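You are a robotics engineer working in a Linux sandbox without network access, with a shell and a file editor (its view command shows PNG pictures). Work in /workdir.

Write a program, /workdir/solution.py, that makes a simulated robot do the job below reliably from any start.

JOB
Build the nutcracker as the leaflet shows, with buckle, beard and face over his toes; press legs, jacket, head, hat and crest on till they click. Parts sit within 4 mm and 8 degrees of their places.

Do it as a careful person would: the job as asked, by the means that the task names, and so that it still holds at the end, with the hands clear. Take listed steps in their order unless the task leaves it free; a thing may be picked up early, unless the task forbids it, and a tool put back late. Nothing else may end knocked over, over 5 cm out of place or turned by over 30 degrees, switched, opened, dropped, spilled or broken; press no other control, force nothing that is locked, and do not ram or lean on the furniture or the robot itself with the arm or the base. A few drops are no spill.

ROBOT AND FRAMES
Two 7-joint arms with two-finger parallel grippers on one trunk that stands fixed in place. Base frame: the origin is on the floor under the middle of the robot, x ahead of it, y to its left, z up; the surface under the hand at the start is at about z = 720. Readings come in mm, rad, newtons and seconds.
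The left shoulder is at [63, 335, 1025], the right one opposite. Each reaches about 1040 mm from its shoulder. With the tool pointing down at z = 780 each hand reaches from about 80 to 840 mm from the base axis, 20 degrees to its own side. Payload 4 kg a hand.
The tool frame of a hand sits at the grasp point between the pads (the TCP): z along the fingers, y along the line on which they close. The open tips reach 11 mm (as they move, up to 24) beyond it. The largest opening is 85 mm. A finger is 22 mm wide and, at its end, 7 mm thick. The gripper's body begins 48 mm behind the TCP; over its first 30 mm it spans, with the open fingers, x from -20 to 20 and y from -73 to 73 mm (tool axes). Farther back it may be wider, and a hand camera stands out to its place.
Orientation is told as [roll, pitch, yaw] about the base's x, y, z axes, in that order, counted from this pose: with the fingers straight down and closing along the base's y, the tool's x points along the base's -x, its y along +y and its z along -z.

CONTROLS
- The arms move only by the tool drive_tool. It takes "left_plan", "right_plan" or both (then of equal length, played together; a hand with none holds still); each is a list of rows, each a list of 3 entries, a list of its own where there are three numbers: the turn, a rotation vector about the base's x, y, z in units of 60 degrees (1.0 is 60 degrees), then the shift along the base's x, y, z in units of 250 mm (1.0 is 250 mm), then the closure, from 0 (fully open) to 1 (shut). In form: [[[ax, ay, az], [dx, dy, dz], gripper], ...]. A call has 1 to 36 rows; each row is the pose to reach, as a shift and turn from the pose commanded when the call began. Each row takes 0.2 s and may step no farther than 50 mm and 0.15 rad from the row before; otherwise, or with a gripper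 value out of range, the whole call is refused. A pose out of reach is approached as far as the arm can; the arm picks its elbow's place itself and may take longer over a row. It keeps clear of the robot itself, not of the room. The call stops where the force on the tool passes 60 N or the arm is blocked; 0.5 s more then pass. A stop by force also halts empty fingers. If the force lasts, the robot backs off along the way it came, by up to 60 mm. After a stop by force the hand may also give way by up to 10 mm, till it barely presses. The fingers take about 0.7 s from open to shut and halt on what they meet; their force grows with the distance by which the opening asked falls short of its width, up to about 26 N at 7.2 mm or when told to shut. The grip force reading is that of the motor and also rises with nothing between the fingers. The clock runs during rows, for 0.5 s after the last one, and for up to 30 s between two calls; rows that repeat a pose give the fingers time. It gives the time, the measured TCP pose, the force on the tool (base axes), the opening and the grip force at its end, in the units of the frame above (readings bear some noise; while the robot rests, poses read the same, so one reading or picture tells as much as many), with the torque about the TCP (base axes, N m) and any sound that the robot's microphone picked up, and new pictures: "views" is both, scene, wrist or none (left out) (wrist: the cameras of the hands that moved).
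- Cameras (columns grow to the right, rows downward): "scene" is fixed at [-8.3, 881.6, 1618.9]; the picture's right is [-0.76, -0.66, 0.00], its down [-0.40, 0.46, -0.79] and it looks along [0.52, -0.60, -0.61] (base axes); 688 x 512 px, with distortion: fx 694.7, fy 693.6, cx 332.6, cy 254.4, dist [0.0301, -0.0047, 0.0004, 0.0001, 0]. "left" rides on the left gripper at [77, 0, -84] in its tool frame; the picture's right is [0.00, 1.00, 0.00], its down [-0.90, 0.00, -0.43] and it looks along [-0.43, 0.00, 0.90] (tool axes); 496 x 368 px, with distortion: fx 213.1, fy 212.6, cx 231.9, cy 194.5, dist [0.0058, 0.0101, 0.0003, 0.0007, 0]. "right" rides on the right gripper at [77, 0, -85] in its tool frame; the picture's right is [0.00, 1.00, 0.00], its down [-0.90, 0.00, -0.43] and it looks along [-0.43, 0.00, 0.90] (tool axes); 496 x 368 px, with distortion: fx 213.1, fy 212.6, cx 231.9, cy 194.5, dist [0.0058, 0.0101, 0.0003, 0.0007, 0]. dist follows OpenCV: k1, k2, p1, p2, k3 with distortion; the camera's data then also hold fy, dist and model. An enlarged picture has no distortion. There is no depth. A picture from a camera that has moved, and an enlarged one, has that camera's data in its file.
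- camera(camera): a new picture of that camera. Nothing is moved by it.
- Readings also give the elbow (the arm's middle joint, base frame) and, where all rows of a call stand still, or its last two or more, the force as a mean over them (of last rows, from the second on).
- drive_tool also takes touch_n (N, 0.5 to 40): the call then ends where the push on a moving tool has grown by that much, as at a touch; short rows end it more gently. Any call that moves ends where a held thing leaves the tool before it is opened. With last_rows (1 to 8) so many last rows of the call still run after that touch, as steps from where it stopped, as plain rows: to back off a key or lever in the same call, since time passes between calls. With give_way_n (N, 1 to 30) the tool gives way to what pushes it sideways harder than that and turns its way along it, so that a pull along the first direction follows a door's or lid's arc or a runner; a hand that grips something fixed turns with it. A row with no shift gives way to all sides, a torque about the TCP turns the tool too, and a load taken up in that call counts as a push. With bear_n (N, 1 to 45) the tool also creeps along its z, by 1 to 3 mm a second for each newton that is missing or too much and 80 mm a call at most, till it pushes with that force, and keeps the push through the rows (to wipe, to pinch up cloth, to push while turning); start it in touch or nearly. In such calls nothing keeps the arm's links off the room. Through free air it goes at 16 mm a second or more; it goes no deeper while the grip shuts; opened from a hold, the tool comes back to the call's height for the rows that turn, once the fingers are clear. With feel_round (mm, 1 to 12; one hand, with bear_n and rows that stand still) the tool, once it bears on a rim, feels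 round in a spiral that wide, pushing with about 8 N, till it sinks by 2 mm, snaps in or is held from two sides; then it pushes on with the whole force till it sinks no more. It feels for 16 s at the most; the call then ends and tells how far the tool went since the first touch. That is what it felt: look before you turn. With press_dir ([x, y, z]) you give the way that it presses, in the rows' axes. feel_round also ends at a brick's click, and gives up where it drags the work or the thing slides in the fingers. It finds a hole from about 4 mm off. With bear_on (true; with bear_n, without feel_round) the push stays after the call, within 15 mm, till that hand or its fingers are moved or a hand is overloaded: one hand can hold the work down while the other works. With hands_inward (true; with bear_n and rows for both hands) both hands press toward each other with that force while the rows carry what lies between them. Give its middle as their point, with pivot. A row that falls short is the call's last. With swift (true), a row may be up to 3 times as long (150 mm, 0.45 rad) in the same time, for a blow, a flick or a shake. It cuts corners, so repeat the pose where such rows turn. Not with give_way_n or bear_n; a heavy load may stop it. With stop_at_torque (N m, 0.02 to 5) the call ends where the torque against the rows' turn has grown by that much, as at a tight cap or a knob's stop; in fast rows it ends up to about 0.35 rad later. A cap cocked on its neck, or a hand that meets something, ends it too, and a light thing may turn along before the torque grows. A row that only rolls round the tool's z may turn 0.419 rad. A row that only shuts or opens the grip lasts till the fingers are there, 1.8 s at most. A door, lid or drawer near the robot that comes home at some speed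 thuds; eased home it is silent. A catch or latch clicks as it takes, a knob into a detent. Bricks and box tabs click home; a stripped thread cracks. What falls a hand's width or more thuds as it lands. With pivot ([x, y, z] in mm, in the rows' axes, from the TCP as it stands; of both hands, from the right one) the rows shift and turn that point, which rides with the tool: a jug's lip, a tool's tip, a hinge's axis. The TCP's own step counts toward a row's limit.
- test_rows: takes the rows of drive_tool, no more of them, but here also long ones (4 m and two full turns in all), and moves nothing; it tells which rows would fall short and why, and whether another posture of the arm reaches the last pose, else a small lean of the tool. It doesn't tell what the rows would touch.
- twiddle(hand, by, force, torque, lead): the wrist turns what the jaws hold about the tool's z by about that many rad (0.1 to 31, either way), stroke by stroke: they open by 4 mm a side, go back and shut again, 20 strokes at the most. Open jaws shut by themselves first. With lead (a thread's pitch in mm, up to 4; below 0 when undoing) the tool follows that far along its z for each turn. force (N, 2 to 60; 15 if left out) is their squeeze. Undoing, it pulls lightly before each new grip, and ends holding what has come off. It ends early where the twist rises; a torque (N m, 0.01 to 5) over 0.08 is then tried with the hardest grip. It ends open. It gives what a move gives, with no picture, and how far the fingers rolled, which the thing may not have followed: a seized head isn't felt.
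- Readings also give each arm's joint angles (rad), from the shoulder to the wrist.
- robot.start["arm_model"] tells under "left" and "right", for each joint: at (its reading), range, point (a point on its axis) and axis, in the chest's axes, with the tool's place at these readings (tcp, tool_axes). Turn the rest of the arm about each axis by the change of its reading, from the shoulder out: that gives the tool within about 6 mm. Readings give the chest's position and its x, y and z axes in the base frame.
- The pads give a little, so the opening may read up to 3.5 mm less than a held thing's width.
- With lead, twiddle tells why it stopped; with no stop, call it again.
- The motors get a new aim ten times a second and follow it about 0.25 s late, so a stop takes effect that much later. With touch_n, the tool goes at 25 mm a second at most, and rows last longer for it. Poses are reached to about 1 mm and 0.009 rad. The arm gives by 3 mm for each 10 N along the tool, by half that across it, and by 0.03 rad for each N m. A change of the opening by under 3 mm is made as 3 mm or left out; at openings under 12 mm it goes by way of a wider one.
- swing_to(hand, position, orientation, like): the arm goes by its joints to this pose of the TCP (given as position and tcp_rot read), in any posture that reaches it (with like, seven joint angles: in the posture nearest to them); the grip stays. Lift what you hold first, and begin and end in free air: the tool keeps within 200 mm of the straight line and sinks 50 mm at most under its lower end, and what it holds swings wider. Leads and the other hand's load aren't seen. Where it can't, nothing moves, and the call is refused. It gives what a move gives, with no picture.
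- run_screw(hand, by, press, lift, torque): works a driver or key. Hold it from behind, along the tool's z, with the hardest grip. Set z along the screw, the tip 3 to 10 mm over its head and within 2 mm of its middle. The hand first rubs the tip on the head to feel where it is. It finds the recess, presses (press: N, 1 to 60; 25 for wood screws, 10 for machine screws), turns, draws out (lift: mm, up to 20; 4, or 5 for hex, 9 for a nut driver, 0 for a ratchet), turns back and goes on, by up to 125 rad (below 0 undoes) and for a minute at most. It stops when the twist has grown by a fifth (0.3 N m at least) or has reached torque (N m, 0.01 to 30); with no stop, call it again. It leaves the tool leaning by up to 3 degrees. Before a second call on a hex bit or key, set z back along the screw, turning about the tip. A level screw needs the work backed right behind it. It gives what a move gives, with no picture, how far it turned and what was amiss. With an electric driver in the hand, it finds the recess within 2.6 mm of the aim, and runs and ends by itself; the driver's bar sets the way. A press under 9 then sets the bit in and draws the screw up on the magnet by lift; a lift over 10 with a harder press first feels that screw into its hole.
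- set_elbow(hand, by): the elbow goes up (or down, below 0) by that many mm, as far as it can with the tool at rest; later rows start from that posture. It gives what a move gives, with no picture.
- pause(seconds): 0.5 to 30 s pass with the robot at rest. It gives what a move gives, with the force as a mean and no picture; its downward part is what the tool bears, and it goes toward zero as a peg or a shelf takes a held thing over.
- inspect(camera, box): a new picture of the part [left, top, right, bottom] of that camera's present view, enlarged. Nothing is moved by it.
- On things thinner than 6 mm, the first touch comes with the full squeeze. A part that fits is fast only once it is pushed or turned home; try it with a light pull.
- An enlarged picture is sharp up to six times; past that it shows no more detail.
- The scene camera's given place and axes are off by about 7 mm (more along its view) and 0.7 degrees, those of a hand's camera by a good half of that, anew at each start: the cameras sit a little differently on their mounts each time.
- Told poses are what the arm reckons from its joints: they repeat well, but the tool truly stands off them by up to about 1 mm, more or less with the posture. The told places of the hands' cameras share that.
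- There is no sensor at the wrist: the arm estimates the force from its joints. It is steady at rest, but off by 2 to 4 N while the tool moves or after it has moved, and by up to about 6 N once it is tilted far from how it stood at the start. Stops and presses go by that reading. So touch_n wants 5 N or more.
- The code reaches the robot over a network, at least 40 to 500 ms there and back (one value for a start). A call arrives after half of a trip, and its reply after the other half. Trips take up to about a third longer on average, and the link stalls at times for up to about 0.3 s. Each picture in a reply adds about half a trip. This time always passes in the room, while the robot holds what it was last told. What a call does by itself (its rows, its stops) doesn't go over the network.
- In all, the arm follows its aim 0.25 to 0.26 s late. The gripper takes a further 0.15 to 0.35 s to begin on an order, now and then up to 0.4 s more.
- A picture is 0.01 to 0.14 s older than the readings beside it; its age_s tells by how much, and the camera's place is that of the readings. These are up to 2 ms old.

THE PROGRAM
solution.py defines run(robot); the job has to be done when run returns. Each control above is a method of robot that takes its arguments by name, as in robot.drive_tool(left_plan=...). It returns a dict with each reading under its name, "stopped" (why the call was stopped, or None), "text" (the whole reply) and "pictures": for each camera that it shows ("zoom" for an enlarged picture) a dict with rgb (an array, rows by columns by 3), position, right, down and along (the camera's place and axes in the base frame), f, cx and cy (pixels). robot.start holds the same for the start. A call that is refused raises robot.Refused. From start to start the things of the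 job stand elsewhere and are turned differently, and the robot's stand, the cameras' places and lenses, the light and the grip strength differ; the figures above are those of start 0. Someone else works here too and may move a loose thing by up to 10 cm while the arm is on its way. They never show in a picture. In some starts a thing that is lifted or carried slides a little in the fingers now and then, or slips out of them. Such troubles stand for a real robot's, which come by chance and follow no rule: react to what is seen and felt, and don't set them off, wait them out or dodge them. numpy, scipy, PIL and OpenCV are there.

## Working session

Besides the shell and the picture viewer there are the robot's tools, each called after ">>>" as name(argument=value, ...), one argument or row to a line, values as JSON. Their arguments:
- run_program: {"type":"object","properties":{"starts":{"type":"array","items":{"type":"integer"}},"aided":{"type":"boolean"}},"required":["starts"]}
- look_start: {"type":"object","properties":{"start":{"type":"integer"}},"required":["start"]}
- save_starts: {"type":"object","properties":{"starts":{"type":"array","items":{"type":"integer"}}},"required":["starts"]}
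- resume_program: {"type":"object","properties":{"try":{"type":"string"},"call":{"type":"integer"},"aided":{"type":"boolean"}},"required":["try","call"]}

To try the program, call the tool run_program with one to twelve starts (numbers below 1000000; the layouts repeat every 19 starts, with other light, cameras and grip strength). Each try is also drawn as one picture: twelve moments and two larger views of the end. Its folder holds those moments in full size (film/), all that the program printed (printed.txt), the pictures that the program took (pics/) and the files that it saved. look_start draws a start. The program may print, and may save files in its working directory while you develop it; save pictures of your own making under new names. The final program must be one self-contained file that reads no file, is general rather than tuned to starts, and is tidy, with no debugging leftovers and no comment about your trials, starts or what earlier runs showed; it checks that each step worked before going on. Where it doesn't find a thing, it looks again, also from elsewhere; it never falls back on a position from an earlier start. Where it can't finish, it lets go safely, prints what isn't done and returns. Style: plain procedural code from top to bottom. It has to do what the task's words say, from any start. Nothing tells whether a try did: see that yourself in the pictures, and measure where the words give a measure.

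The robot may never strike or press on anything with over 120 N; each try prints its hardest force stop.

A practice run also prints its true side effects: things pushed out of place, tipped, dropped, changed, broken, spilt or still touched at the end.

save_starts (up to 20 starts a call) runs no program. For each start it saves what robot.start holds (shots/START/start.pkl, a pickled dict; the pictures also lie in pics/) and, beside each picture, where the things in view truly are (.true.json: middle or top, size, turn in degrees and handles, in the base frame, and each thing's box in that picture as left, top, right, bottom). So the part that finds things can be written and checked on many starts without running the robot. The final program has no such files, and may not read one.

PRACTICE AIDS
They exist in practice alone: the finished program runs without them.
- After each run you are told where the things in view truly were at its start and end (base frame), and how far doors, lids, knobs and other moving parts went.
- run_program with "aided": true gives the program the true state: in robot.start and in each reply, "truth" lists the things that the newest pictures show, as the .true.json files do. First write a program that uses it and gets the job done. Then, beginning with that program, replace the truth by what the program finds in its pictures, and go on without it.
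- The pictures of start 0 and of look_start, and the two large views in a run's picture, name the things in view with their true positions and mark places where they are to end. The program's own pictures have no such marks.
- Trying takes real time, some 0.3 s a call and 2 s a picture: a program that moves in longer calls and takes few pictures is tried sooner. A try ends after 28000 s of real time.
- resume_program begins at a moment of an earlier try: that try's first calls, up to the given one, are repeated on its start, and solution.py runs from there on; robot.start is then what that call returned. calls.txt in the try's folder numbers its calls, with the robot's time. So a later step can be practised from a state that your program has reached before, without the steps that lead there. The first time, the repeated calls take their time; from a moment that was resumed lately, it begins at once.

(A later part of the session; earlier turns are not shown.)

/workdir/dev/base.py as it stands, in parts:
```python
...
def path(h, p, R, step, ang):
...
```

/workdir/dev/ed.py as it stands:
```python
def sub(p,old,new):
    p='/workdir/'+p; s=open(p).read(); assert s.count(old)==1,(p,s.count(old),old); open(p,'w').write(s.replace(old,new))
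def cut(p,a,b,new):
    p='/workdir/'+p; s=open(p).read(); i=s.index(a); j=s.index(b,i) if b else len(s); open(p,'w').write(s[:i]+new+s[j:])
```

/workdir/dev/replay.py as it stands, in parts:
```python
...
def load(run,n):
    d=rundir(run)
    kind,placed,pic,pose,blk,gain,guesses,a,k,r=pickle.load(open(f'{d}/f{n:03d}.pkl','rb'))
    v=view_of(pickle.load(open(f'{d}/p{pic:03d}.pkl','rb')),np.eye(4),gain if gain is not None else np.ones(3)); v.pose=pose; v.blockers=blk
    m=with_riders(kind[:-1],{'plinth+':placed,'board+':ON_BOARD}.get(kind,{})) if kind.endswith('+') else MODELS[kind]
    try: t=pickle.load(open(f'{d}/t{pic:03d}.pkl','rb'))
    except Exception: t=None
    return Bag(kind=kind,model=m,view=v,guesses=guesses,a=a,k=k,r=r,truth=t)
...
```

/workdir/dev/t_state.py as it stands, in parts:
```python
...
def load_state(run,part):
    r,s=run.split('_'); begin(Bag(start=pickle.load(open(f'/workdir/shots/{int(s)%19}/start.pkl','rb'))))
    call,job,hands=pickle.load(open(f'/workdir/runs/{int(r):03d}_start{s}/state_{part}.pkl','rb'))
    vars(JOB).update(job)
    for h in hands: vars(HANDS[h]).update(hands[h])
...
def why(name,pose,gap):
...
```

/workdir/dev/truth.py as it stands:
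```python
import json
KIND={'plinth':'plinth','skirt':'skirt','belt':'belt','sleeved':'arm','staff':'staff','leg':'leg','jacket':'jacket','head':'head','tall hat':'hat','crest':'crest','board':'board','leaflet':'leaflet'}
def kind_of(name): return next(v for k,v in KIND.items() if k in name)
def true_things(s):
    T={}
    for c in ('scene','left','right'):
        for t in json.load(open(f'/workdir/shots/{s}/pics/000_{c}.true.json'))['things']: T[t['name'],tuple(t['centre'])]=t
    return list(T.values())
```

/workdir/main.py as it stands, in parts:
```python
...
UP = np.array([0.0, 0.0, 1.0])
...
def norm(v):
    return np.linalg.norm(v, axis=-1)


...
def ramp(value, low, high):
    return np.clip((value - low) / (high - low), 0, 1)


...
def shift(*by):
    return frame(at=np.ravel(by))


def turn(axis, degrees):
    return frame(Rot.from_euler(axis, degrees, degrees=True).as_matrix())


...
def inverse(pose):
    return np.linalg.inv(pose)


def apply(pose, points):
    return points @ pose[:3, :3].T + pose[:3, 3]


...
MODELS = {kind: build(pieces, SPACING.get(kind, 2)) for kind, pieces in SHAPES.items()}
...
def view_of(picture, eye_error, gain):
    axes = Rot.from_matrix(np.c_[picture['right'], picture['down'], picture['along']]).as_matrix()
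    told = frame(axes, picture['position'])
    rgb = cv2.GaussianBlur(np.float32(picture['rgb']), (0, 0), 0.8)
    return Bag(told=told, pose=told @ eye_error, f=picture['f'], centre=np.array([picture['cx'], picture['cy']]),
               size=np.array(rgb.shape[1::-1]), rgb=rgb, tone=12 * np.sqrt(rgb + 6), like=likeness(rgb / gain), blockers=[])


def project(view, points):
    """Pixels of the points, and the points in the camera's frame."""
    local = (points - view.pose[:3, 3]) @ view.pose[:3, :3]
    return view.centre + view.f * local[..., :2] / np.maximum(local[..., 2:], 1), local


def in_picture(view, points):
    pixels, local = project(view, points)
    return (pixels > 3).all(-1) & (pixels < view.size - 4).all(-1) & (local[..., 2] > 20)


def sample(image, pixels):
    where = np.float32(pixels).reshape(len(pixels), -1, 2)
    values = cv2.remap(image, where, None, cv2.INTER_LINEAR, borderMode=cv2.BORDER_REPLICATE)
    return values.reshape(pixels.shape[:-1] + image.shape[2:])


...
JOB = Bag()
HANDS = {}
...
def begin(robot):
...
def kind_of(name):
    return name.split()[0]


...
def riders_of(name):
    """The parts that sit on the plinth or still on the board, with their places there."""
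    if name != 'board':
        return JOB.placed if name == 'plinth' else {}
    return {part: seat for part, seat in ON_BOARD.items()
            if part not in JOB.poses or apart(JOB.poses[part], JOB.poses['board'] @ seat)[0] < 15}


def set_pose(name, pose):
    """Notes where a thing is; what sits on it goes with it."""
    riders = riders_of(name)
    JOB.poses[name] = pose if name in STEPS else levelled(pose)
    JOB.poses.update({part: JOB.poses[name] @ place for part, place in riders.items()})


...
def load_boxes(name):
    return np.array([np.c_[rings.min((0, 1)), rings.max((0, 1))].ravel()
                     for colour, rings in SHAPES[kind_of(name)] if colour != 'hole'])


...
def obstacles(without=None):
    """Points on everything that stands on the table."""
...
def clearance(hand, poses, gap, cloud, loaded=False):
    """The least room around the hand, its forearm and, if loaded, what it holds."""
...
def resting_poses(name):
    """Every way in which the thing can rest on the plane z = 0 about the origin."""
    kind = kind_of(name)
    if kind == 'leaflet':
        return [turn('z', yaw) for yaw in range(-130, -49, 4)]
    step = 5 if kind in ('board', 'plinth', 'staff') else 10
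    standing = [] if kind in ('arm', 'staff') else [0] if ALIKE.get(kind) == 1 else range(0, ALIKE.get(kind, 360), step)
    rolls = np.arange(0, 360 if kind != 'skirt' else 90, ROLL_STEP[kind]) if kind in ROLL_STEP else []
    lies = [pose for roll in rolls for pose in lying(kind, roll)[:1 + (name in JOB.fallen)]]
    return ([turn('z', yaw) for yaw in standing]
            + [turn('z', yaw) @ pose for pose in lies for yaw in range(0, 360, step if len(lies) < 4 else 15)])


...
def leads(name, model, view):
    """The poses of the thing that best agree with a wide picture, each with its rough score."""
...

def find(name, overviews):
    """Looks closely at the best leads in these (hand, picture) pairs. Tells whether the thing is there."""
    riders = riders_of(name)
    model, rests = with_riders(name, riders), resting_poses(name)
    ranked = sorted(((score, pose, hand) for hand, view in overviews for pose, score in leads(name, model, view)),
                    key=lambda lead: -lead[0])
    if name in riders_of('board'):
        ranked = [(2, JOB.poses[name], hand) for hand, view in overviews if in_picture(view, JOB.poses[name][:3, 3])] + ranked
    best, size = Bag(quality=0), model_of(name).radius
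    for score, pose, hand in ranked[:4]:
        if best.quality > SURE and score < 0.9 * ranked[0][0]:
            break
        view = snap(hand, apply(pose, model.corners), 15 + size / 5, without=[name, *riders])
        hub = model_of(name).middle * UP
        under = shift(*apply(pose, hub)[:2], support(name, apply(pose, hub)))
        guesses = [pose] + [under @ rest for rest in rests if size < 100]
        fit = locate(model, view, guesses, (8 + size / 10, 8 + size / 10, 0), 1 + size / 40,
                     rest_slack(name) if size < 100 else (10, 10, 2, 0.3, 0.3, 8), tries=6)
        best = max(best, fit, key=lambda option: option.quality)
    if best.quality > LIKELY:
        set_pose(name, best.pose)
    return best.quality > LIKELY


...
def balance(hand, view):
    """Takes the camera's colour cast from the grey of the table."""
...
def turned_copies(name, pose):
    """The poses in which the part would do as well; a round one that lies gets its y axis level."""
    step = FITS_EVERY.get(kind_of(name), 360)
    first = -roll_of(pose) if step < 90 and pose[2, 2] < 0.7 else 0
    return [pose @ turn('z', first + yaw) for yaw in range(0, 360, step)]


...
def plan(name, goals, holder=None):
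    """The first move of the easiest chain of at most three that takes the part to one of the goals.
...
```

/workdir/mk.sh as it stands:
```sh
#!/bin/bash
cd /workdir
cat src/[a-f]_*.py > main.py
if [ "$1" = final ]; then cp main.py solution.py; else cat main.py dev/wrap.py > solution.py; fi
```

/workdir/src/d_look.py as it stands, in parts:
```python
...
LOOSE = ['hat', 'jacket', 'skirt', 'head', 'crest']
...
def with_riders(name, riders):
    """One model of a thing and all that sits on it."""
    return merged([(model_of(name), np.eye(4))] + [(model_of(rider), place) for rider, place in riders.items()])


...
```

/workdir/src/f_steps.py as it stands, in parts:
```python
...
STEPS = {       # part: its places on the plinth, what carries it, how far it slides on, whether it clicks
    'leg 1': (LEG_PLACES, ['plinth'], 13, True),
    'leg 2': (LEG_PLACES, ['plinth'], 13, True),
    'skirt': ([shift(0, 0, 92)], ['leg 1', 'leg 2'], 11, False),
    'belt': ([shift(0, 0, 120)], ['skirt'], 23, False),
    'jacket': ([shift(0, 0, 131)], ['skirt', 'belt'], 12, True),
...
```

```bash
cd /workdir && cat > dev/t_leaf2.py <<'E'
import pickle,numpy as np,sys,glob,time,re,json,warnings; warnings.simplefilter('ignore')
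sys.path.insert(0,'/workdir'); sys.path.insert(0,'/workdir/dev')
from main import *
np.set_printoptions(precision=0,suppress=True,linewidth=200)
TL=json.load(open('/workdir/dev/leaflets.json'))
def cases():
    for run in sorted(glob.glob('/workdir/runs/0*')):
        if int(run.split('/')[-1][:3])<12 or not glob.glob(run+'/state_leg1.pkl') and int(run.split('/')[-1][:3])>20: continue
        s=int(run.split('start')[1])%19
        fs=[f for f in sorted(glob.glob(run+'/p00[12].pkl'))]
        if len(fs)<2: continue
        begin(Bag(start=pickle.load(open(f'/workdir/shots/{s}/start.pkl','rb'))))
        views=[]
        for f,h in zip(fs,HANDS.values()):
            p=pickle.load(open(f,'rb'))
            if p['f']>230: break
            v=view_of(p,np.eye(4),h.gain); balance(h,v); views.append(v)
        if len(views)==2: yield run.split('/')[-1],s,views
if __name__=='__main__':
  for run,s,views in cases():
    m=MODELS['leaflet']; c=np.array(TL[str(s)]['centre'])
    L=sorted([(l[1],l[0],i) for i,v in enumerate(views) for l in leads('leaflet',m,v)],key=lambda l:-l[0])
    print(run,[(round(float(sc),2),int(norm((apply(p,m.middle)-c)[:2])),i) for sc,p,i in L[:9]])
E
python3 dev/t_leaf2.py
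```

```text
012_start1 [(1.35, 127, 0), (1.31, 267, 0), (1.29, 305, 0), (1.28, 6, 0), (1.16, 425, 1), (1.14, 538, 0), (1.13, 319, 1), (1.12, 4, 1), (1.1, 631, 1)]
012_start10 [(1.36, 183, 0), (1.33, 224, 0), (1.3, 41, 0), (1.28, 270, 0), (1.26, 515, 1), (1.22, 460, 1), (1.21, 494, 0), (1.17, 665, 1), (1.11, 131, 1)]
012_start3 [(1.42, 18, 0), (1.34, 272, 0), (1.27, 398, 0), (1.24, 43, 0), (1.17, 7, 1), (1.13, 211, 1), (1.13, 397, 1), (1.09, 534, 0), (1.06, 542, 1)]
012_start4 [(1.36, 148, 0), (1.33, 283, 0), (1.31, 6, 0), (1.28, 299, 0), (1.24, 413, 1), (1.21, 518, 0), (1.2, 404, 1), (1.17, 623, 1), (1.14, 16, 1)]
013_start0 [(1.4, 20, 0), (1.36, 333, 0), (1.3, 429, 0), (1.25, 555, 0), (1.21, 229, 0), (1.21, 398, 1), (1.2, 6, 1), (1.16, 438, 1), (1.16, 202, 1)]
014_start0 [(1.39, 17, 0), (1.26, 327, 0), (1.21, 384, 0), (1.19, 555, 0), (1.18, 6, 1), (1.18, 211, 0), (1.15, 169, 1), (1.12, 398, 1), (1.01, 438, 1)]
015_start0 [(1.18, 610, 0), (1.17, 610, 1), (1.17, 661, 0), (1.15, 661, 1)]
017_start0 [(1.39, 17, 0), (1.26, 327, 0), (1.21, 384, 0), (1.19, 555, 0), (1.18, 8, 1), (1.18, 211, 0), (1.15, 169, 1), (1.12, 345, 1), (1.06, 449, 1)]
017_start2 [(1.4, 41, 0), (1.39, 254, 0), (1.29, 264, 0), (1.25, 9, 1), (1.2, 421, 0), (1.16, 334, 1), (1.13, 237, 1), (1.01, 660, 0), (1.0, 425, 1)]
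018_start0 [(1.4, 16, 0), (1.25, 327, 0), (1.2, 384, 0), (1.2, 555, 0), (1.18, 8, 1), (1.18, 211, 0), (1.15, 169, 1), (1.11, 345, 1), (1.03, 454, 1)]
018_start1 [(1.25, 96, 0), (1.19, 109, 0), (1.17, 20, 0), (1.16, 317, 0), (1.12, 449, 0), (1.09, 267, 1), (1.04, 77, 1), (1.04, 328, 1), (1.02, 574, 1)]
018_start3 [(1.41, 16, 0), (1.21, 239, 0), (1.2, 7, 1), (1.18, 161, 0), (1.13, 491, 0), (1.12, 371, 0), (1.12, 169, 1), (1.06, 381, 1), (0.93, 512, 1)]
019_start15 [(1.29, 39, 0), (1.18, 418, 1), (1.16, 19, 1), (1.14, 188, 1), (1.13, 22, 0), (1.09, 142, 0), (1.06, 458, 0), (0.99, 511, 1), (0.98, 298, 0)]
019_start18 [(1.28, 90, 0), (1.22, 274, 0), (1.18, 22, 0), (1.15, 337, 0), (1.11, 105, 1), (1.06, 477, 0), (1.04, 412, 1), (1.01, 545, 1), (1.0, 412, 1)]
019_start4 [(1.31, 98, 0), (1.24, 7, 0), (1.22, 445, 1), (1.22, 247, 0), (1.17, 408, 1), (1.16, 307, 0), (1.13, 515, 0), (1.13, 174, 1), (1.12, 570, 1)]
020_start10 [(1.24, 139, 0), (1.24, 230, 0), (1.18, 487, 1), (1.17, 31, 0), (1.16, 460, 1), (1.15, 263, 0), (1.12, 490, 0), (1.1, 611, 1), (1.09, 131, 1)]
020_start15 [(1.31, 20, 0), (1.19, 400, 1), (1.18, 18, 1), (1.15, 12, 0), (1.14, 188, 1), (1.1, 148, 0), (1.07, 458, 0), (1.01, 511, 1), (0.99, 298, 0)]
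020_start4 [(1.32, 99, 0), (1.24, 182, 0), (1.22, 247, 0), (1.19, 445, 1), (1.16, 293, 0), (1.13, 515, 0), (1.12, 276, 1), (1.11, 174, 1), (1.07, 569, 1)]
020_start5 [(1.26, 101, 0), (1.22, 153, 0), (1.19, 231, 0), (1.19, 477, 0), (1.16, 329, 0), (1.12, 271, 1), (1.11, 572, 1), (1.09, 396, 1), (1.08, 12, 1)]
030_start6 [(1.24, 235, 0), (1.24, 134, 0), (1.22, 29, 0), (1.18, 264, 0), (1.14, 449, 1), (1.13, 449, 1), (1.12, 612, 1), (1.11, 431, 0), (1.08, 215, 1)]
030_start7 [(1.33, 148, 0), (1.22, 462, 0), (1.2, 465, 1), (1.18, 259, 0), (1.17, 167, 0), (1.16, 410, 1), (1.11, 50, 1), (1.1, 304, 0), (1.06, 616, 1)]
030_start8 [(1.38, 105, 0), (1.33, 232, 0), (1.3, 175, 0), (1.28, 279, 0), (1.19, 463, 0), (1.1, 426, 1), (1.1, 261, 1), (1.08, 108, 1), (1.02, 534, 1)]
030_start9 [(1.33, 116, 0), (1.3, 494, 0), (1.28, 306, 0), (1.21, 361, 0), (1.2, 25, 0), (1.13, 277, 1), (1.13, 329, 1), (1.1, 18, 1), (1.05, 580, 1)]
```

```bash
cd /workdir && cat > /tmp/b.py <<'E'
import pickle,glob,numpy as np,cv2
rows=[]
for run in ['012_start10','020_start4','030_start7','030_start8','019_start18']:
    s=int(run.split('start')[1])%19
    sc=pickle.load(open(f'/workdir/shots/{s}/start.pkl','rb'))['pictures']['scene']['rgb']
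    ims=[pickle.load(open(f'/workdir/runs/{run}/p00{i}.pkl','rb'))['rgb'] for i in (1,2)]+[sc]
    rows.append(np.hstack([cv2.resize(i,(420,312)) for i in ims]))
cv2.imwrite('/tmp/a.png',np.vstack(rows)[:,:,::-1])
E
python3 /tmp/b.py
```

```text
(no output)
```

View /tmp/a.png

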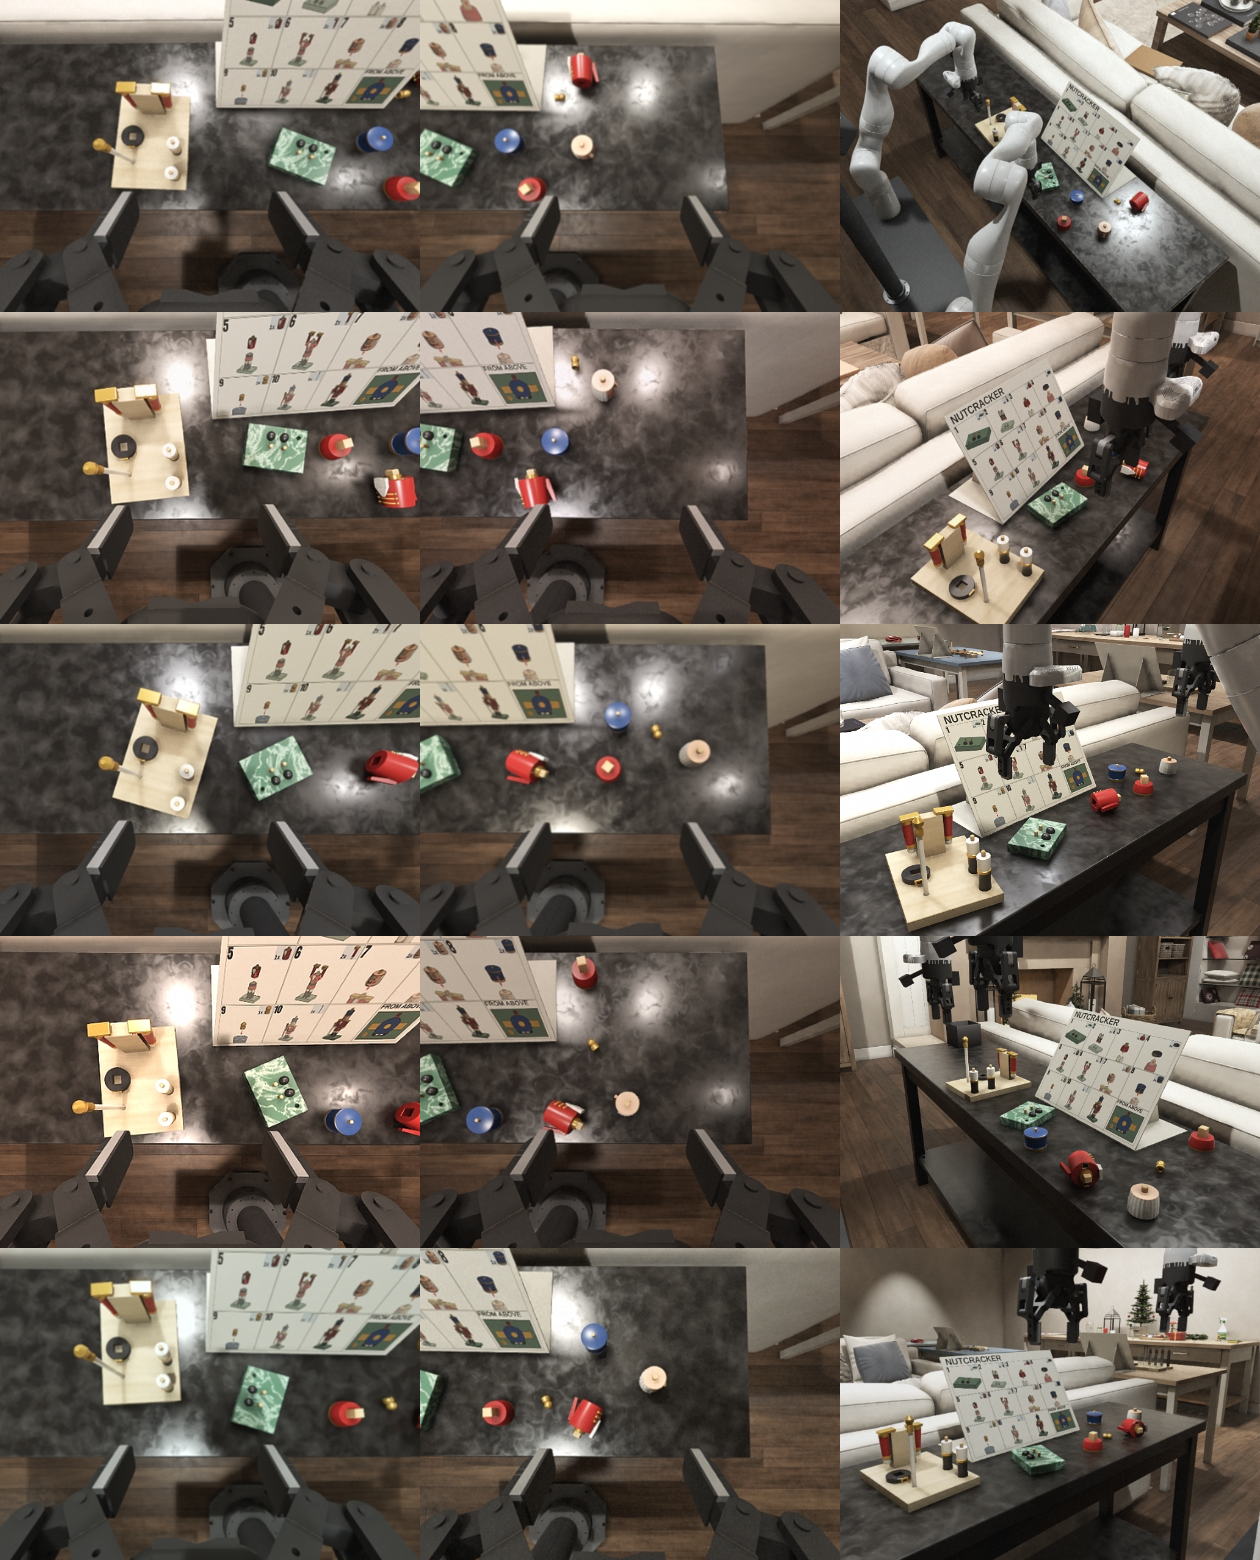

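```bash
cd /workdir && python3 - <<'E'
import sys; sys.path.insert(0,'dev')
from ed import *
sub('src/d_look.py','''    kind = kind_of(name)
    if kind == 'leaflet':
        return [turn('z', yaw) for yaw in range(-130, -49, 4)]
    step =''','''    kind = kind_of(name)
    step =''')
sub('src/d_look.py','''def find(name, overviews):
    """Looks closely at the best leads in these (hand, picture) pairs. Tells whether the thing is there."""
''','''def find_leaflet(views):
    """Looks for the front of the leaflet's foot, a long bright outline on the table. Tells whether it stands out."""
    ground = np.mgrid[500:1000:2, -700:700:2, :1].T[0] + JOB.table * UP
    shades = [np.where(in_picture(view, ground), sample(view.rgb, project(view, ground)[0]).max(-1), np.nan) for view in views]
    bright = np.fmin.reduce([ramp(shade / np.nanpercentile(shade, 35), 1.4, 2.4) for shade in shades])
    options = []
    for yaw in range(-130, -49):
        x, y, _ = apply(turn('z', -yaw), np.mgrid[-230:231:2, -230:231:2, :1].T[0]).transpose(2, 0, 1)
        inward = np.minimum(y, 210 - np.abs(x))
        rim = np.float32(np.sign(inward) * (np.abs(inward) < 10) * (y < 70))
        contrast = cv2.filter2D(np.float32(np.nan_to_num(bright - 0.5)), -1, rim, borderType=cv2.BORDER_CONSTANT)
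        options.append((2 * contrast.max() / np.abs(rim).sum(), yaw, contrast.argmax()))
    contrast, yaw, index = max(options)
    if contrast > 0.4:
        set_pose('leaflet', shift(ground.reshape(-1, 3)[index]) @ turn('z', yaw))
    return contrast > 0.4


def find(name, overviews):
    """Looks closely at the best leads in these (hand, picture) pairs. Tells whether the thing is there."""
    if name == 'leaflet':
        return find_leaflet([view for _, view in overviews])
''')
E
./mk.sh; cat > /tmp/b.py <<'E'
import sys; sys.path.insert(0,'/workdir/dev')
from t_leaf2 import *
import main as M, inspect
src=inspect.getsource(M.find_leaflet).replace("return contrast > 0.4","return contrast")
exec(src,vars(M))
for run,s,views in cases():
    out=[]
    for vs in (views,views[:1],views[1:]):
        JOB.poses.pop('leaflet',None); t0=time.time(); c=M.find_leaflet(vs); dt=time.time()-t0
        p=JOB.poses.get('leaflet',np.eye(4))
        out.append(f"{c:.2f} {(apply(p,MODELS['leaflet'].middle)-TL[str(s)]['centre'])[:2]} {np.degrees(np.arctan2(p[1,0],p[0,0]))-TL[str(s)]['yaw']:.0f}")
    print(run,'T' if 'name' in TL[str(s)] else ' ',f'{dt:.1f}s',' | '.join(out))
E
python3 /tmp/b.py
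```

```text
012_start1   0.7s 0.38 [-872.   29.] 90 | 0.68 [-6.  7.] -0 | 0.53 [  6. -95.] -0
012_start10   0.7s 0.57 [  4. -37.] -3 | 0.71 [  6. -35.] -2 | 0.52 [  -2. -149.] -3
012_start3   0.7s 0.58 [ -4. -33.] -0 | 0.65 [-2. 27.] -0 | 0.66 [-4. -6.] -1
012_start4 T 0.7s 0.51 [10.  5.] 0 | 0.70 [8. 5.] 0 | 0.49 [  20. -137.] -1
013_start0 T 0.7s 0.49 [  0. -35.] 0 | 0.70 [-6. 43.] 0 | 0.68 [  0. -37.] 0
014_start0 T 0.8s 0.60 [0. 1.] 0 | 0.66 [-6. 25.] 0 | 0.73 [0. 1.] 0
015_start0 T 0.8s 0.33 [-860.  138.] 91 | 0.33 [-860.  138.] 91 | 0.33 [-860.  138.] 91
017_start0 T 0.8s 0.60 [0. 1.] 0 | 0.66 [-6. 25.] 0 | 0.73 [0. 1.] 0
017_start2 T 0.8s 0.58 [ 0. -5.] -2 | 0.59 [ 4. 46.] 0 | 0.78 [-4. -3.] -1
018_start0 T 0.8s 0.59 [0. 1.] 0 | 0.65 [-6. 25.] 0 | 0.72 [ 0. -1.] 0
018_start1   0.9s 0.40 [ -4. 154.] 3 | 0.67 [-6. -9.] -0 | 0.57 [   6. -125.] -0
018_start3   0.9s 0.78 [-4. -1.] -0 | 0.70 [-4. -1.] -0 | 0.71 [-4. -2.] -1
019_start15   1.0s 0.66 [  4. -17.] -0 | 0.72 [  4. -17.] -0 | 0.66 [ -2. -45.] -0
019_start18   1.0s 0.56 [-14.  16.] 2 | 0.68 [-16.  14.] 1 | 0.65 [ -14. -116.] 1
019_start4 T 0.9s 0.50 [8. 7.] 0 | 0.66 [6. 5.] 0 | 0.56 [  18. -113.] -1
020_start10   1.0s 0.52 [  4. -35.] -3 | 0.67 [  4. -35.] -2 | 0.59 [  -4. -167.] -3
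020_start15   1.0s 0.65 [  4. -17.] -0 | 0.72 [  4. -17.] -0 | 0.67 [ -2. -43.] -0
020_start4 T 0.9s 0.53 [8. 5.] 0 | 0.67 [6. 5.] 0 | 0.56 [  16. -113.] -1
020_start5   1.0s 0.78 [ 2. -8.] -2 | 0.77 [ 2. -8.] -2 | 0.68 [  2. -96.] -2
030_start6   0.9s 0.59 [ 7. 29.] 0 | 0.69 [ 9. -3.] 0 | 0.47 [ 3. 27.] 0
030_start7   0.9s 0.74 [  3. -50.] 1 | 0.77 [  1. -52.] 1 | 0.68 [   4. -114.] 0
030_start8   0.9s 0.58 [11.  0.] 1 | 0.71 [7. 1.] -0 | 0.63 [  13. -107.] -0
030_start9   0.9s 0.67 [-10. -14.] -1 | 0.78 [-14. -14.] -1 | 0.68 [ -8. -94.] -1
```

```bash
cd /workdir && python3 - <<'E'
import sys; sys.path.insert(0,'dev')
from ed import *
cut('src/d_look.py','def find_leaflet(views):','def find(name, overviews):','''def find_leaflet(views):
    """Looks for the front of the leaflet's foot, a long bright outline on the table. Tells whether it stands out."""
    ground = np.mgrid[500:1000:3, -700:700:3, :1].T[0] + JOB.table * UP
    rises = np.zeros((3, *ground.shape[:2]))
    for view in views:
        shade = np.log(sample(view.rgb, project(view, ground)[0]).max(-1) + 10)
        by_y, by_x = np.gradient(np.where(in_picture(view, ground), shade, np.nan))
        rises = np.fmax(rises, ramp(np.array([by_x, by_y, -by_y]), 0.02, 0.12))
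    rises = [cv2.blur(cv2.dilate(rise, np.ones((2, 2))), (3, 3)) for rise in rises]
    rims = [np.linspace(*ends) for ends in (((-210, 0, 0), (210, 0, 0), 140), ((210, 0, 0), (210, 70, 0), 35),
                                            ((-210, 0, 0), (-210, 70, 0), 35))]
    options = []
    for yaw in range(-120, -59):
        met = 0
        for rise, rim in zip(rises, rims):
            kernel = np.zeros((151, 151))
            np.add.at(kernel, tuple(np.int32(apply(turn('z', yaw), rim) / 3 + 75.5).T[1::-1]), 1 / 210)
            met = met + cv2.filter2D(rise, -1, kernel, borderType=cv2.BORDER_CONSTANT)
        options.append((met.max(), yaw, met.argmax()))
    met, yaw, index = max(options)
    if met > 0.45:
        set_pose('leaflet', shift(ground.reshape(-1, 3)[index]) @ turn('z', yaw))
    return met > 0.45


''')
E
./mk.sh; sed -i 's/return contrast > 0.4","return contrast"/return met > 0.45","return met"/' /tmp/b.py; python3 /tmp/b.py
```

```text
012_start1   1.0s 0.88 [-3.  7.] -0 | 0.87 [-3.  7.] -0 | 0.69 [   6. -103.] -1
012_start10   1.0s 0.92 [  6. -36.] -3 | 0.87 [  6. -36.] -3 | 0.66 [  -3. -135.] -3
012_start3   0.9s 0.84 [-4. -0.] -1 | 0.76 [-1.  1.] -0 | 0.72 [ -7. -54.] -1
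012_start4 T 1.0s 0.87 [6. 6.] 0 | 0.87 [6. 6.] 0 | 0.67 [  18. -124.] -2
013_start0 T 1.0s 0.86 [0. 4.] 1 | 0.80 [-6. 47.] 0 | 0.79 [0. 4.] 1
014_start0 T 0.9s 0.99 [0. 4.] 1 | 0.76 [-6.  2.] 0 | 0.80 [0. 4.] 1
015_start0 T 1.0s 0.52 [-249.  590.] 0 | 0.52 [-249.  590.] 0 | 0.52 [-249.  590.] 0
017_start0 T 0.9s 0.99 [0. 4.] 1 | 0.76 [-6.  2.] 0 | 0.80 [0. 4.] 1
017_start2 T 0.9s 0.96 [-2. -1.] -1 | 0.66 [4. 0.] 0 | 0.84 [-5. -1.] -1
018_start0 T 1.1s 0.99 [0. 4.] 1 | 0.75 [-6.  2.] 0 | 0.80 [0. 4.] 1
018_start1   0.9s 0.83 [-3.  7.] -0 | 0.82 [-3.  7.] -0 | 0.66 [  3. -92.] -0
018_start3   0.9s 1.00 [-4. -0.] -1 | 0.77 [-1.  1.] -0 | 0.78 [-4.  1.] -0
019_start15   0.9s 0.92 [  3. -15.] -1 | 0.78 [  6. -17.] -0 | 0.73 [  0. -11.] -0
019_start18   0.9s 0.86 [-15.  14.] 1 | 0.81 [-15.  14.] 1 | 0.75 [ -12. -118.] 1
019_start4 T 0.9s 0.86 [6. 6.] 0 | 0.85 [6. 6.] 0 | 0.68 [  21. -132.] 0
020_start10   0.9s 0.85 [  3. -36.] -3 | 0.78 [  6. -34.] -2 | 0.66 [  -3. -138.] -3
020_start15   0.9s 0.92 [  3. -15.] -1 | 0.79 [  6. -17.] -0 | 0.74 [  0. -14.] -0
020_start4 T 0.9s 0.88 [6. 6.] 0 | 0.86 [6. 6.] 0 | 0.69 [  21. -132.] 0
020_start5   0.9s 0.88 [ 4. -7.] -2 | 0.87 [ 4. -7.] -2 | 0.68 [  4. -88.] -2
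030_start6   0.9s 0.84 [ 7. 28.] 0 | 0.74 [ 7. 49.] 0 | 0.54 [   1. -170.] -2
030_start7   0.9s 0.88 [  1. -50.] 1 | 0.87 [  1. -50.] 1 | 0.73 [   4. -175.] 0
030_start8   1.0s 0.93 [10.  3.] 1 | 0.86 [7. 3.] 1 | 0.70 [  13. -106.] -0
030_start9   1.0s 0.89 [-13. -14.] -1 | 0.87 [-13. -14.] -1 | 0.76 [  -7. -113.] -1
```

```bash
cd /workdir && sed -i 's/met > 0.45/met > 0.7/' src/d_look.py && ./mk.sh && cat > /tmp/b.py <<'E'
import sys; sys.path.insert(0,'/workdir/dev')
from t_leaf2 import *
from truth import true_things, kind_of as tk
for run,s,views in cases():
    if run.startswith(('013','014','015','017_start0','018_start0')): continue
    T={tk(t['name']):t for t in true_things(s)}
    find_leaflet(views); out=[]
    for name in ['board','plinth',*LOOSE]:
        m=with_riders(name,riders_of(name))
        L=sorted([l for v in views for l in leads(name,m,v)],key=lambda l:-l[1])
        c=np.array(T.get(name,{}).get('centre',[0,0,0]))
        d=[norm((apply(p,MODELS[name].middle)-c)[:2]) for p,sc in L]
        good=[i for i,x in enumerate(d) if x<25]; bad=[i for i,x in enumerate(d) if x>=25]
        out.append(f"{name}:{good[0] if good else None}({L[good[0]][1] if good else 0:.2f}/{L[bad[0]][1] if bad else 0:.2f})")
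        if good: set_pose(name,L[good[0]][0])
    print(run,' '.join(out),flush=True)
E
python3 /tmp/b.py
```

```text
012_start1 board:0(1.25/0.95) plinth:0(1.74/0.00) hat:0(1.69/0.00) jacket:0(1.38/1.06) skirt:0(1.70/0.73) head:0(1.76/1.40) crest:1(1.39/1.43)
012_start10 board:0(1.33/0.94) plinth:0(1.74/0.00) hat:0(1.63/0.00) jacket:0(1.57/1.20) skirt:0(1.70/0.00) head:0(1.42/1.31) crest:0(1.55/0.63)
012_start3 board:0(1.23/0.97) plinth:0(1.73/0.00) hat:0(1.44/0.00) jacket:0(1.57/1.16) skirt:0(1.67/0.00) head:0(1.73/1.10) crest:0(1.58/0.66)
012_start4 board:0(1.19/0.94) plinth:0(1.70/0.00) hat:0(1.48/0.00) jacket:0(1.43/1.10) skirt:0(1.64/1.12) head:2(1.39/1.43) crest:1(1.27/1.55)
017_start2 board:0(1.28/0.92) plinth:0(1.69/0.00) hat:0(1.62/0.00) jacket:0(1.35/1.29) skirt:0(1.83/1.17) head:0(1.66/1.40) crest:0(1.54/1.30)
018_start1 board:0(1.35/0.96) plinth:0(1.74/0.00) hat:0(1.68/0.00) jacket:0(1.43/1.11) skirt:0(1.74/0.92) head:0(1.74/1.29) crest:1(1.42/1.58)
018_start3 board:0(1.27/0.92) plinth:0(1.73/0.00) hat:0(1.49/0.00) jacket:0(1.36/1.20) skirt:0(1.70/0.00) head:0(1.72/1.35) crest:0(1.56/1.48)
019_start15 board:0(1.28/0.91) plinth:0(1.76/0.00) hat:0(1.63/0.55) jacket:0(1.22/1.21) skirt:0(1.69/1.24) head:0(1.54/1.21) crest:0(1.59/0.56)
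019_start18 board:None(0.00/1.24) plinth:0(1.78/0.00) hat:0(1.47/0.00) jacket:0(1.38/1.16) skirt:0(1.74/1.15) head:0(1.66/1.39) crest:0(1.54/1.53)
019_start4 board:0(1.19/0.95) plinth:0(1.74/0.58) hat:0(1.58/0.00) jacket:0(1.42/1.08) skirt:0(1.64/1.17) head:None(0.00/1.42) crest:2(1.31/1.56)
020_start10 board:0(1.35/0.96) plinth:0(1.75/0.00) hat:0(1.64/0.00) jacket:0(1.61/1.08) skirt:0(1.70/0.00) head:0(1.45/1.26) crest:0(1.38/0.62)
020_start15 board:0(1.29/0.92) plinth:0(1.74/0.00) hat:0(1.65/0.53) jacket:0(1.25/1.21) skirt:0(1.68/0.00) head:0(1.55/1.22) crest:0(1.57/1.54)
020_start4 board:0(1.20/0.95) plinth:0(1.76/0.00) hat:0(1.57/0.00) jacket:0(1.41/1.07) skirt:0(1.64/1.18) head:0(1.44/1.40) crest:2(1.36/1.57)
020_start5 board:0(1.21/0.99) plinth:0(1.75/0.00) hat:0(1.48/0.00) jacket:0(1.32/1.06) skirt:0(1.69/1.02) head:0(1.54/1.34) crest:0(1.50/0.70)
030_start6 board:0(1.36/0.93) plinth:0(1.77/0.00) hat:0(1.49/0.00) jacket:0(1.52/1.22) skirt:0(1.74/0.00) head:0(1.69/1.32) crest:0(1.58/0.61)
030_start7 board:0(1.30/0.99) plinth:0(1.75/0.00) hat:0(1.44/0.00) jacket:0(1.44/1.35) skirt:0(1.83/1.12) head:0(1.71/1.29) crest:1(1.47/1.57)
030_start8 board:0(1.19/0.94) plinth:0(1.73/0.68) hat:0(1.67/0.56) jacket:0(1.28/1.13) skirt:0(1.65/1.24) head:0(1.63/1.33) crest:1(1.51/1.55)
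030_start9 board:0(1.14/0.97) plinth:0(1.76/0.00) hat:0(1.56/0.00) jacket:0(1.62/1.05) skirt:0(1.54/0.78) head:0(1.50/1.40) crest:0(1.47/0.66)
```

```bash
cd /workdir && python3 - <<'E'
import glob,re
for f in sorted(glob.glob('runs/0[123]*/log.txt')):
    if int(f[5:8])<17: continue
    cur=None; out=[]
    for l in open(f):
        m=re.search(r'> find (\w+)',l)
        if m: cur=m.group(1); qs=[]
        m=re.search(r' q([\d.]+) .*ERR \[\s*(\S+)\s+(\S+)',l)
        if cur and m: qs.append((float(m.group(1)),(float(m.group(2))**2+float(m.group(3))**2)**.5))
        if cur and '< find' in l:
            if cur!='leaflet':
                g=max([q for q,e in qs if e<12],default=0); b=max([q for q,e in qs if e>=12],default=0)
                if g<0.75 or b>0.55: out.append(f'{cur} {g:.2f}/{b:.2f}')
            cur=None
    print(f[5:-8],'; '.join(out))
E
```

```text
017_start0 
017_start2 
018_start0 crest 0.60/0.59
018_start1 
018_start3 plinth 0.48/0.00; plinth 0.46/0.00; plinth 0.48/0.00; plinth 0.46/0.13; plinth 0.47/0.00; plinth 0.46/0.17; plinth 0.46/0.00; plinth 0.48/0.12; plinth 0.47/0.00; plinth 0.45/0.15; plinth 0.48/0.00; plinth 0.46/0.25; plinth 0.47/0.00; plinth 0.48/0.21; plinth 0.73/0.00; plinth 0.46/0.00; plinth 0.47/0.13; plinth 0.72/0.00; plinth 0.49/0.00; plinth 0.47/0.17; plinth 0.46/0.00; plinth 0.47/0.00; plinth 0.47/0.00; plinth 0.47/0.00; plinth 0.48/0.00; plinth 0.47/0.00; plinth 0.48/0.00; plinth 0.47/0.21; plinth 0.47/0.00; plinth 0.47/0.00; plinth 0.49/0.00; plinth 0.46/0.00; plinth 0.48/0.00; plinth 0.47/0.13; plinth 0.48/0.00; plinth 0.46/0.16; plinth 0.48/0.00; plinth 0.46/0.19; plinth 0.47/0.00; plinth 0.48/0.00; plinth 0.48/0.00; plinth 0.47/0.00; plinth 0.49/0.00; plinth 0.47/0.00; plinth 0.48/0.00; plinth 0.47/0.00; plinth 0.49/0.00; plinth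 0.45/0.15; plinth 0.48/0.00; plinth 0.45/0.00; plinth 0.74/0.00; plinth 0.47/0.00; plinth 0.46/0.15; plinth 0.49/0.00; plinth 0.46/0.00; plinth 0.49/0.00; plinth 0.46/0.21; plinth 0.74/0.00
019_start15 
019_start18 
019_start4 head 0.00/0.58
020_start10 arm 0.00/0.00; staff 0.00/0.49; staff 0.00/0.33; staff 0.00/0.00; staff 0.00/0.00; staff 0.00/0.00; staff 0.00/0.35; staff 0.00/0.59; staff 0.00/0.42
020_start15 
020_start4 board 0.74/0.28; head 0.00/0.55; head 0.82/0.58
020_start5 
021_start15 
022_start15 
023_start15 
024_start15 
025_start15 
026_start15 staff 0.00/0.00; staff 0.00/0.00; staff 0.00/0.00; staff 0.00/0.00; staff 0.00/0.39; staff 0.00/0.39; staff 0.00/0.00; staff 0.00/0.00
027_start15 
028_start10 plinth 0.39/0.00; plinth 0.47/0.00; plinth 0.41/0.00; plinth 0.42/0.00; plinth 0.65/0.00
029_start10 
030_start6 
030_start7 
030_start8 arm 0.00/0.00
030_start9 head 0.00/0.65
```

```bash
cd /workdir && cat > /tmp/a.py <<'E'
exec(open('/workdir/dev/t_state.py').read())
load_state('30_6','staff')
print({n:p[:3,3] for n,p in JOB.poses.items()})
name='staff'
options=[(place,copy) for place in STEPS[name][0] for copy in turned_copies(name,place)]
move=plan(name,[JOB.poses['plinth']@c for _,c in options])
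hand=move.hand; hand.load='staff'; hand.hold=inverse(move.grip); hand.width=8.7; hand.opening=0
seat=move.end@move.grip; print(hand.name,seat[:3,3],seat[:3,2],seat[:3,1])
cloud=obstacles('staff')
for up in (0,10,25,37.5,45,55.5,70,100,130):
    p=shift(up*UP)@seat
    print(up,clearance(hand,p[None],8.7,cloud),clearance(hand,p[None],8.7,cloud,True),why('staff',p,8.7))
print(load_boxes('staff'))
E
python3 /tmp/a.py
```

```text
{'leaflet': array([766.7, 130.2, 725.2]), 'board': array([686. , 467.3, 720. ]), 'leg 1': array([635.7, 134.7, 745.6]), 'leg 2': array([647.3, 108.1, 745.6]), 'belt': array([641.5, 121.4, 841.6]), 'staff': array([639.2, 516.6, 725. ]), 'arm 1': array([628.4, 151.5, 910.6]), 'arm 2': array([654.6,  91.4, 910.6]), 'plinth': array([641.5, 121.4, 721.6]), 'hat': array([641.5, 121.4, 960.6]), 'jacket': array([641.5, 121.4, 852.6]), 'skirt': array([641.5, 121.4, 813.6]), 'head': array([641.5, 121.4, 918.6]), 'crest': array([ 641.5,  121.4, 1000.6])}
left [673.5  72.7 797.2] [ 0.6  0.8 -0.2] [ 0.8 -0.6  0. ]
0 [3.1] [-2.2] ['skirt/b2:3.2']
10 [4.6] [-2.2] ['arm 2/b2:6.1', 'skirt/b1:7.4', 'skirt/b2:4.1']
25 [1.4] [1.4] ['belt/b2:4.9', 'arm 2/b0:5.1', 'arm 2/b1:3.9', 'arm 2/b2:1.8', 'skirt/b1:7.4', 'skirt/b2:6.5']
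37.5 [-2.9] [-2.9] ['belt/b2:6.4', 'arm 2/b0:1.6', 'arm 2/b1:-2.9', 'arm 2/b2:1.4', 'jacket/b2:5.2', 'skirt/b1:7.4', 'skirt/b2:8.6']
45 [-4.5] [-4.5] ['belt/b2:7.5', 'arm 2/b0:1.5', 'arm 2/b1:-4.3', 'arm 2/b2:0.9', 'jacket/b2:4.7', 'skirt/b1:7.6']
55.5 [-5.1] [-5.1] ['arm 2/b0:1.1', 'arm 2/b1:-5.0', 'arm 2/b2:0.3', 'jacket/b2:4.5']
70 [-5.7] [-5.7] ['arm 2/b0:0.0', 'arm 2/b1:-5.7', 'arm 2/b2:-0.3', 'jacket/b2:4.0']
100 [-6.2] [-6.2] ['arm 2/b0:-2.4', 'arm 2/b1:-6.8', 'arm 2/b2:-4.8', 'jacket/b1:8.6', 'jacket/b2:5.8', 'head/b2:3.8']
130 [-1.2] [-1.2] ['arm 2/b0:-1.2', 'arm 2/b1:0.2', 'arm 2/b2:2.5', 'jacket/b1:8.6', 'head/b2:5.4']
[[ -4.4   4.4  -4.4   4.4   0.  137. ]
 [ -9.    9.   -9.    9.  137.  171. ]]
```

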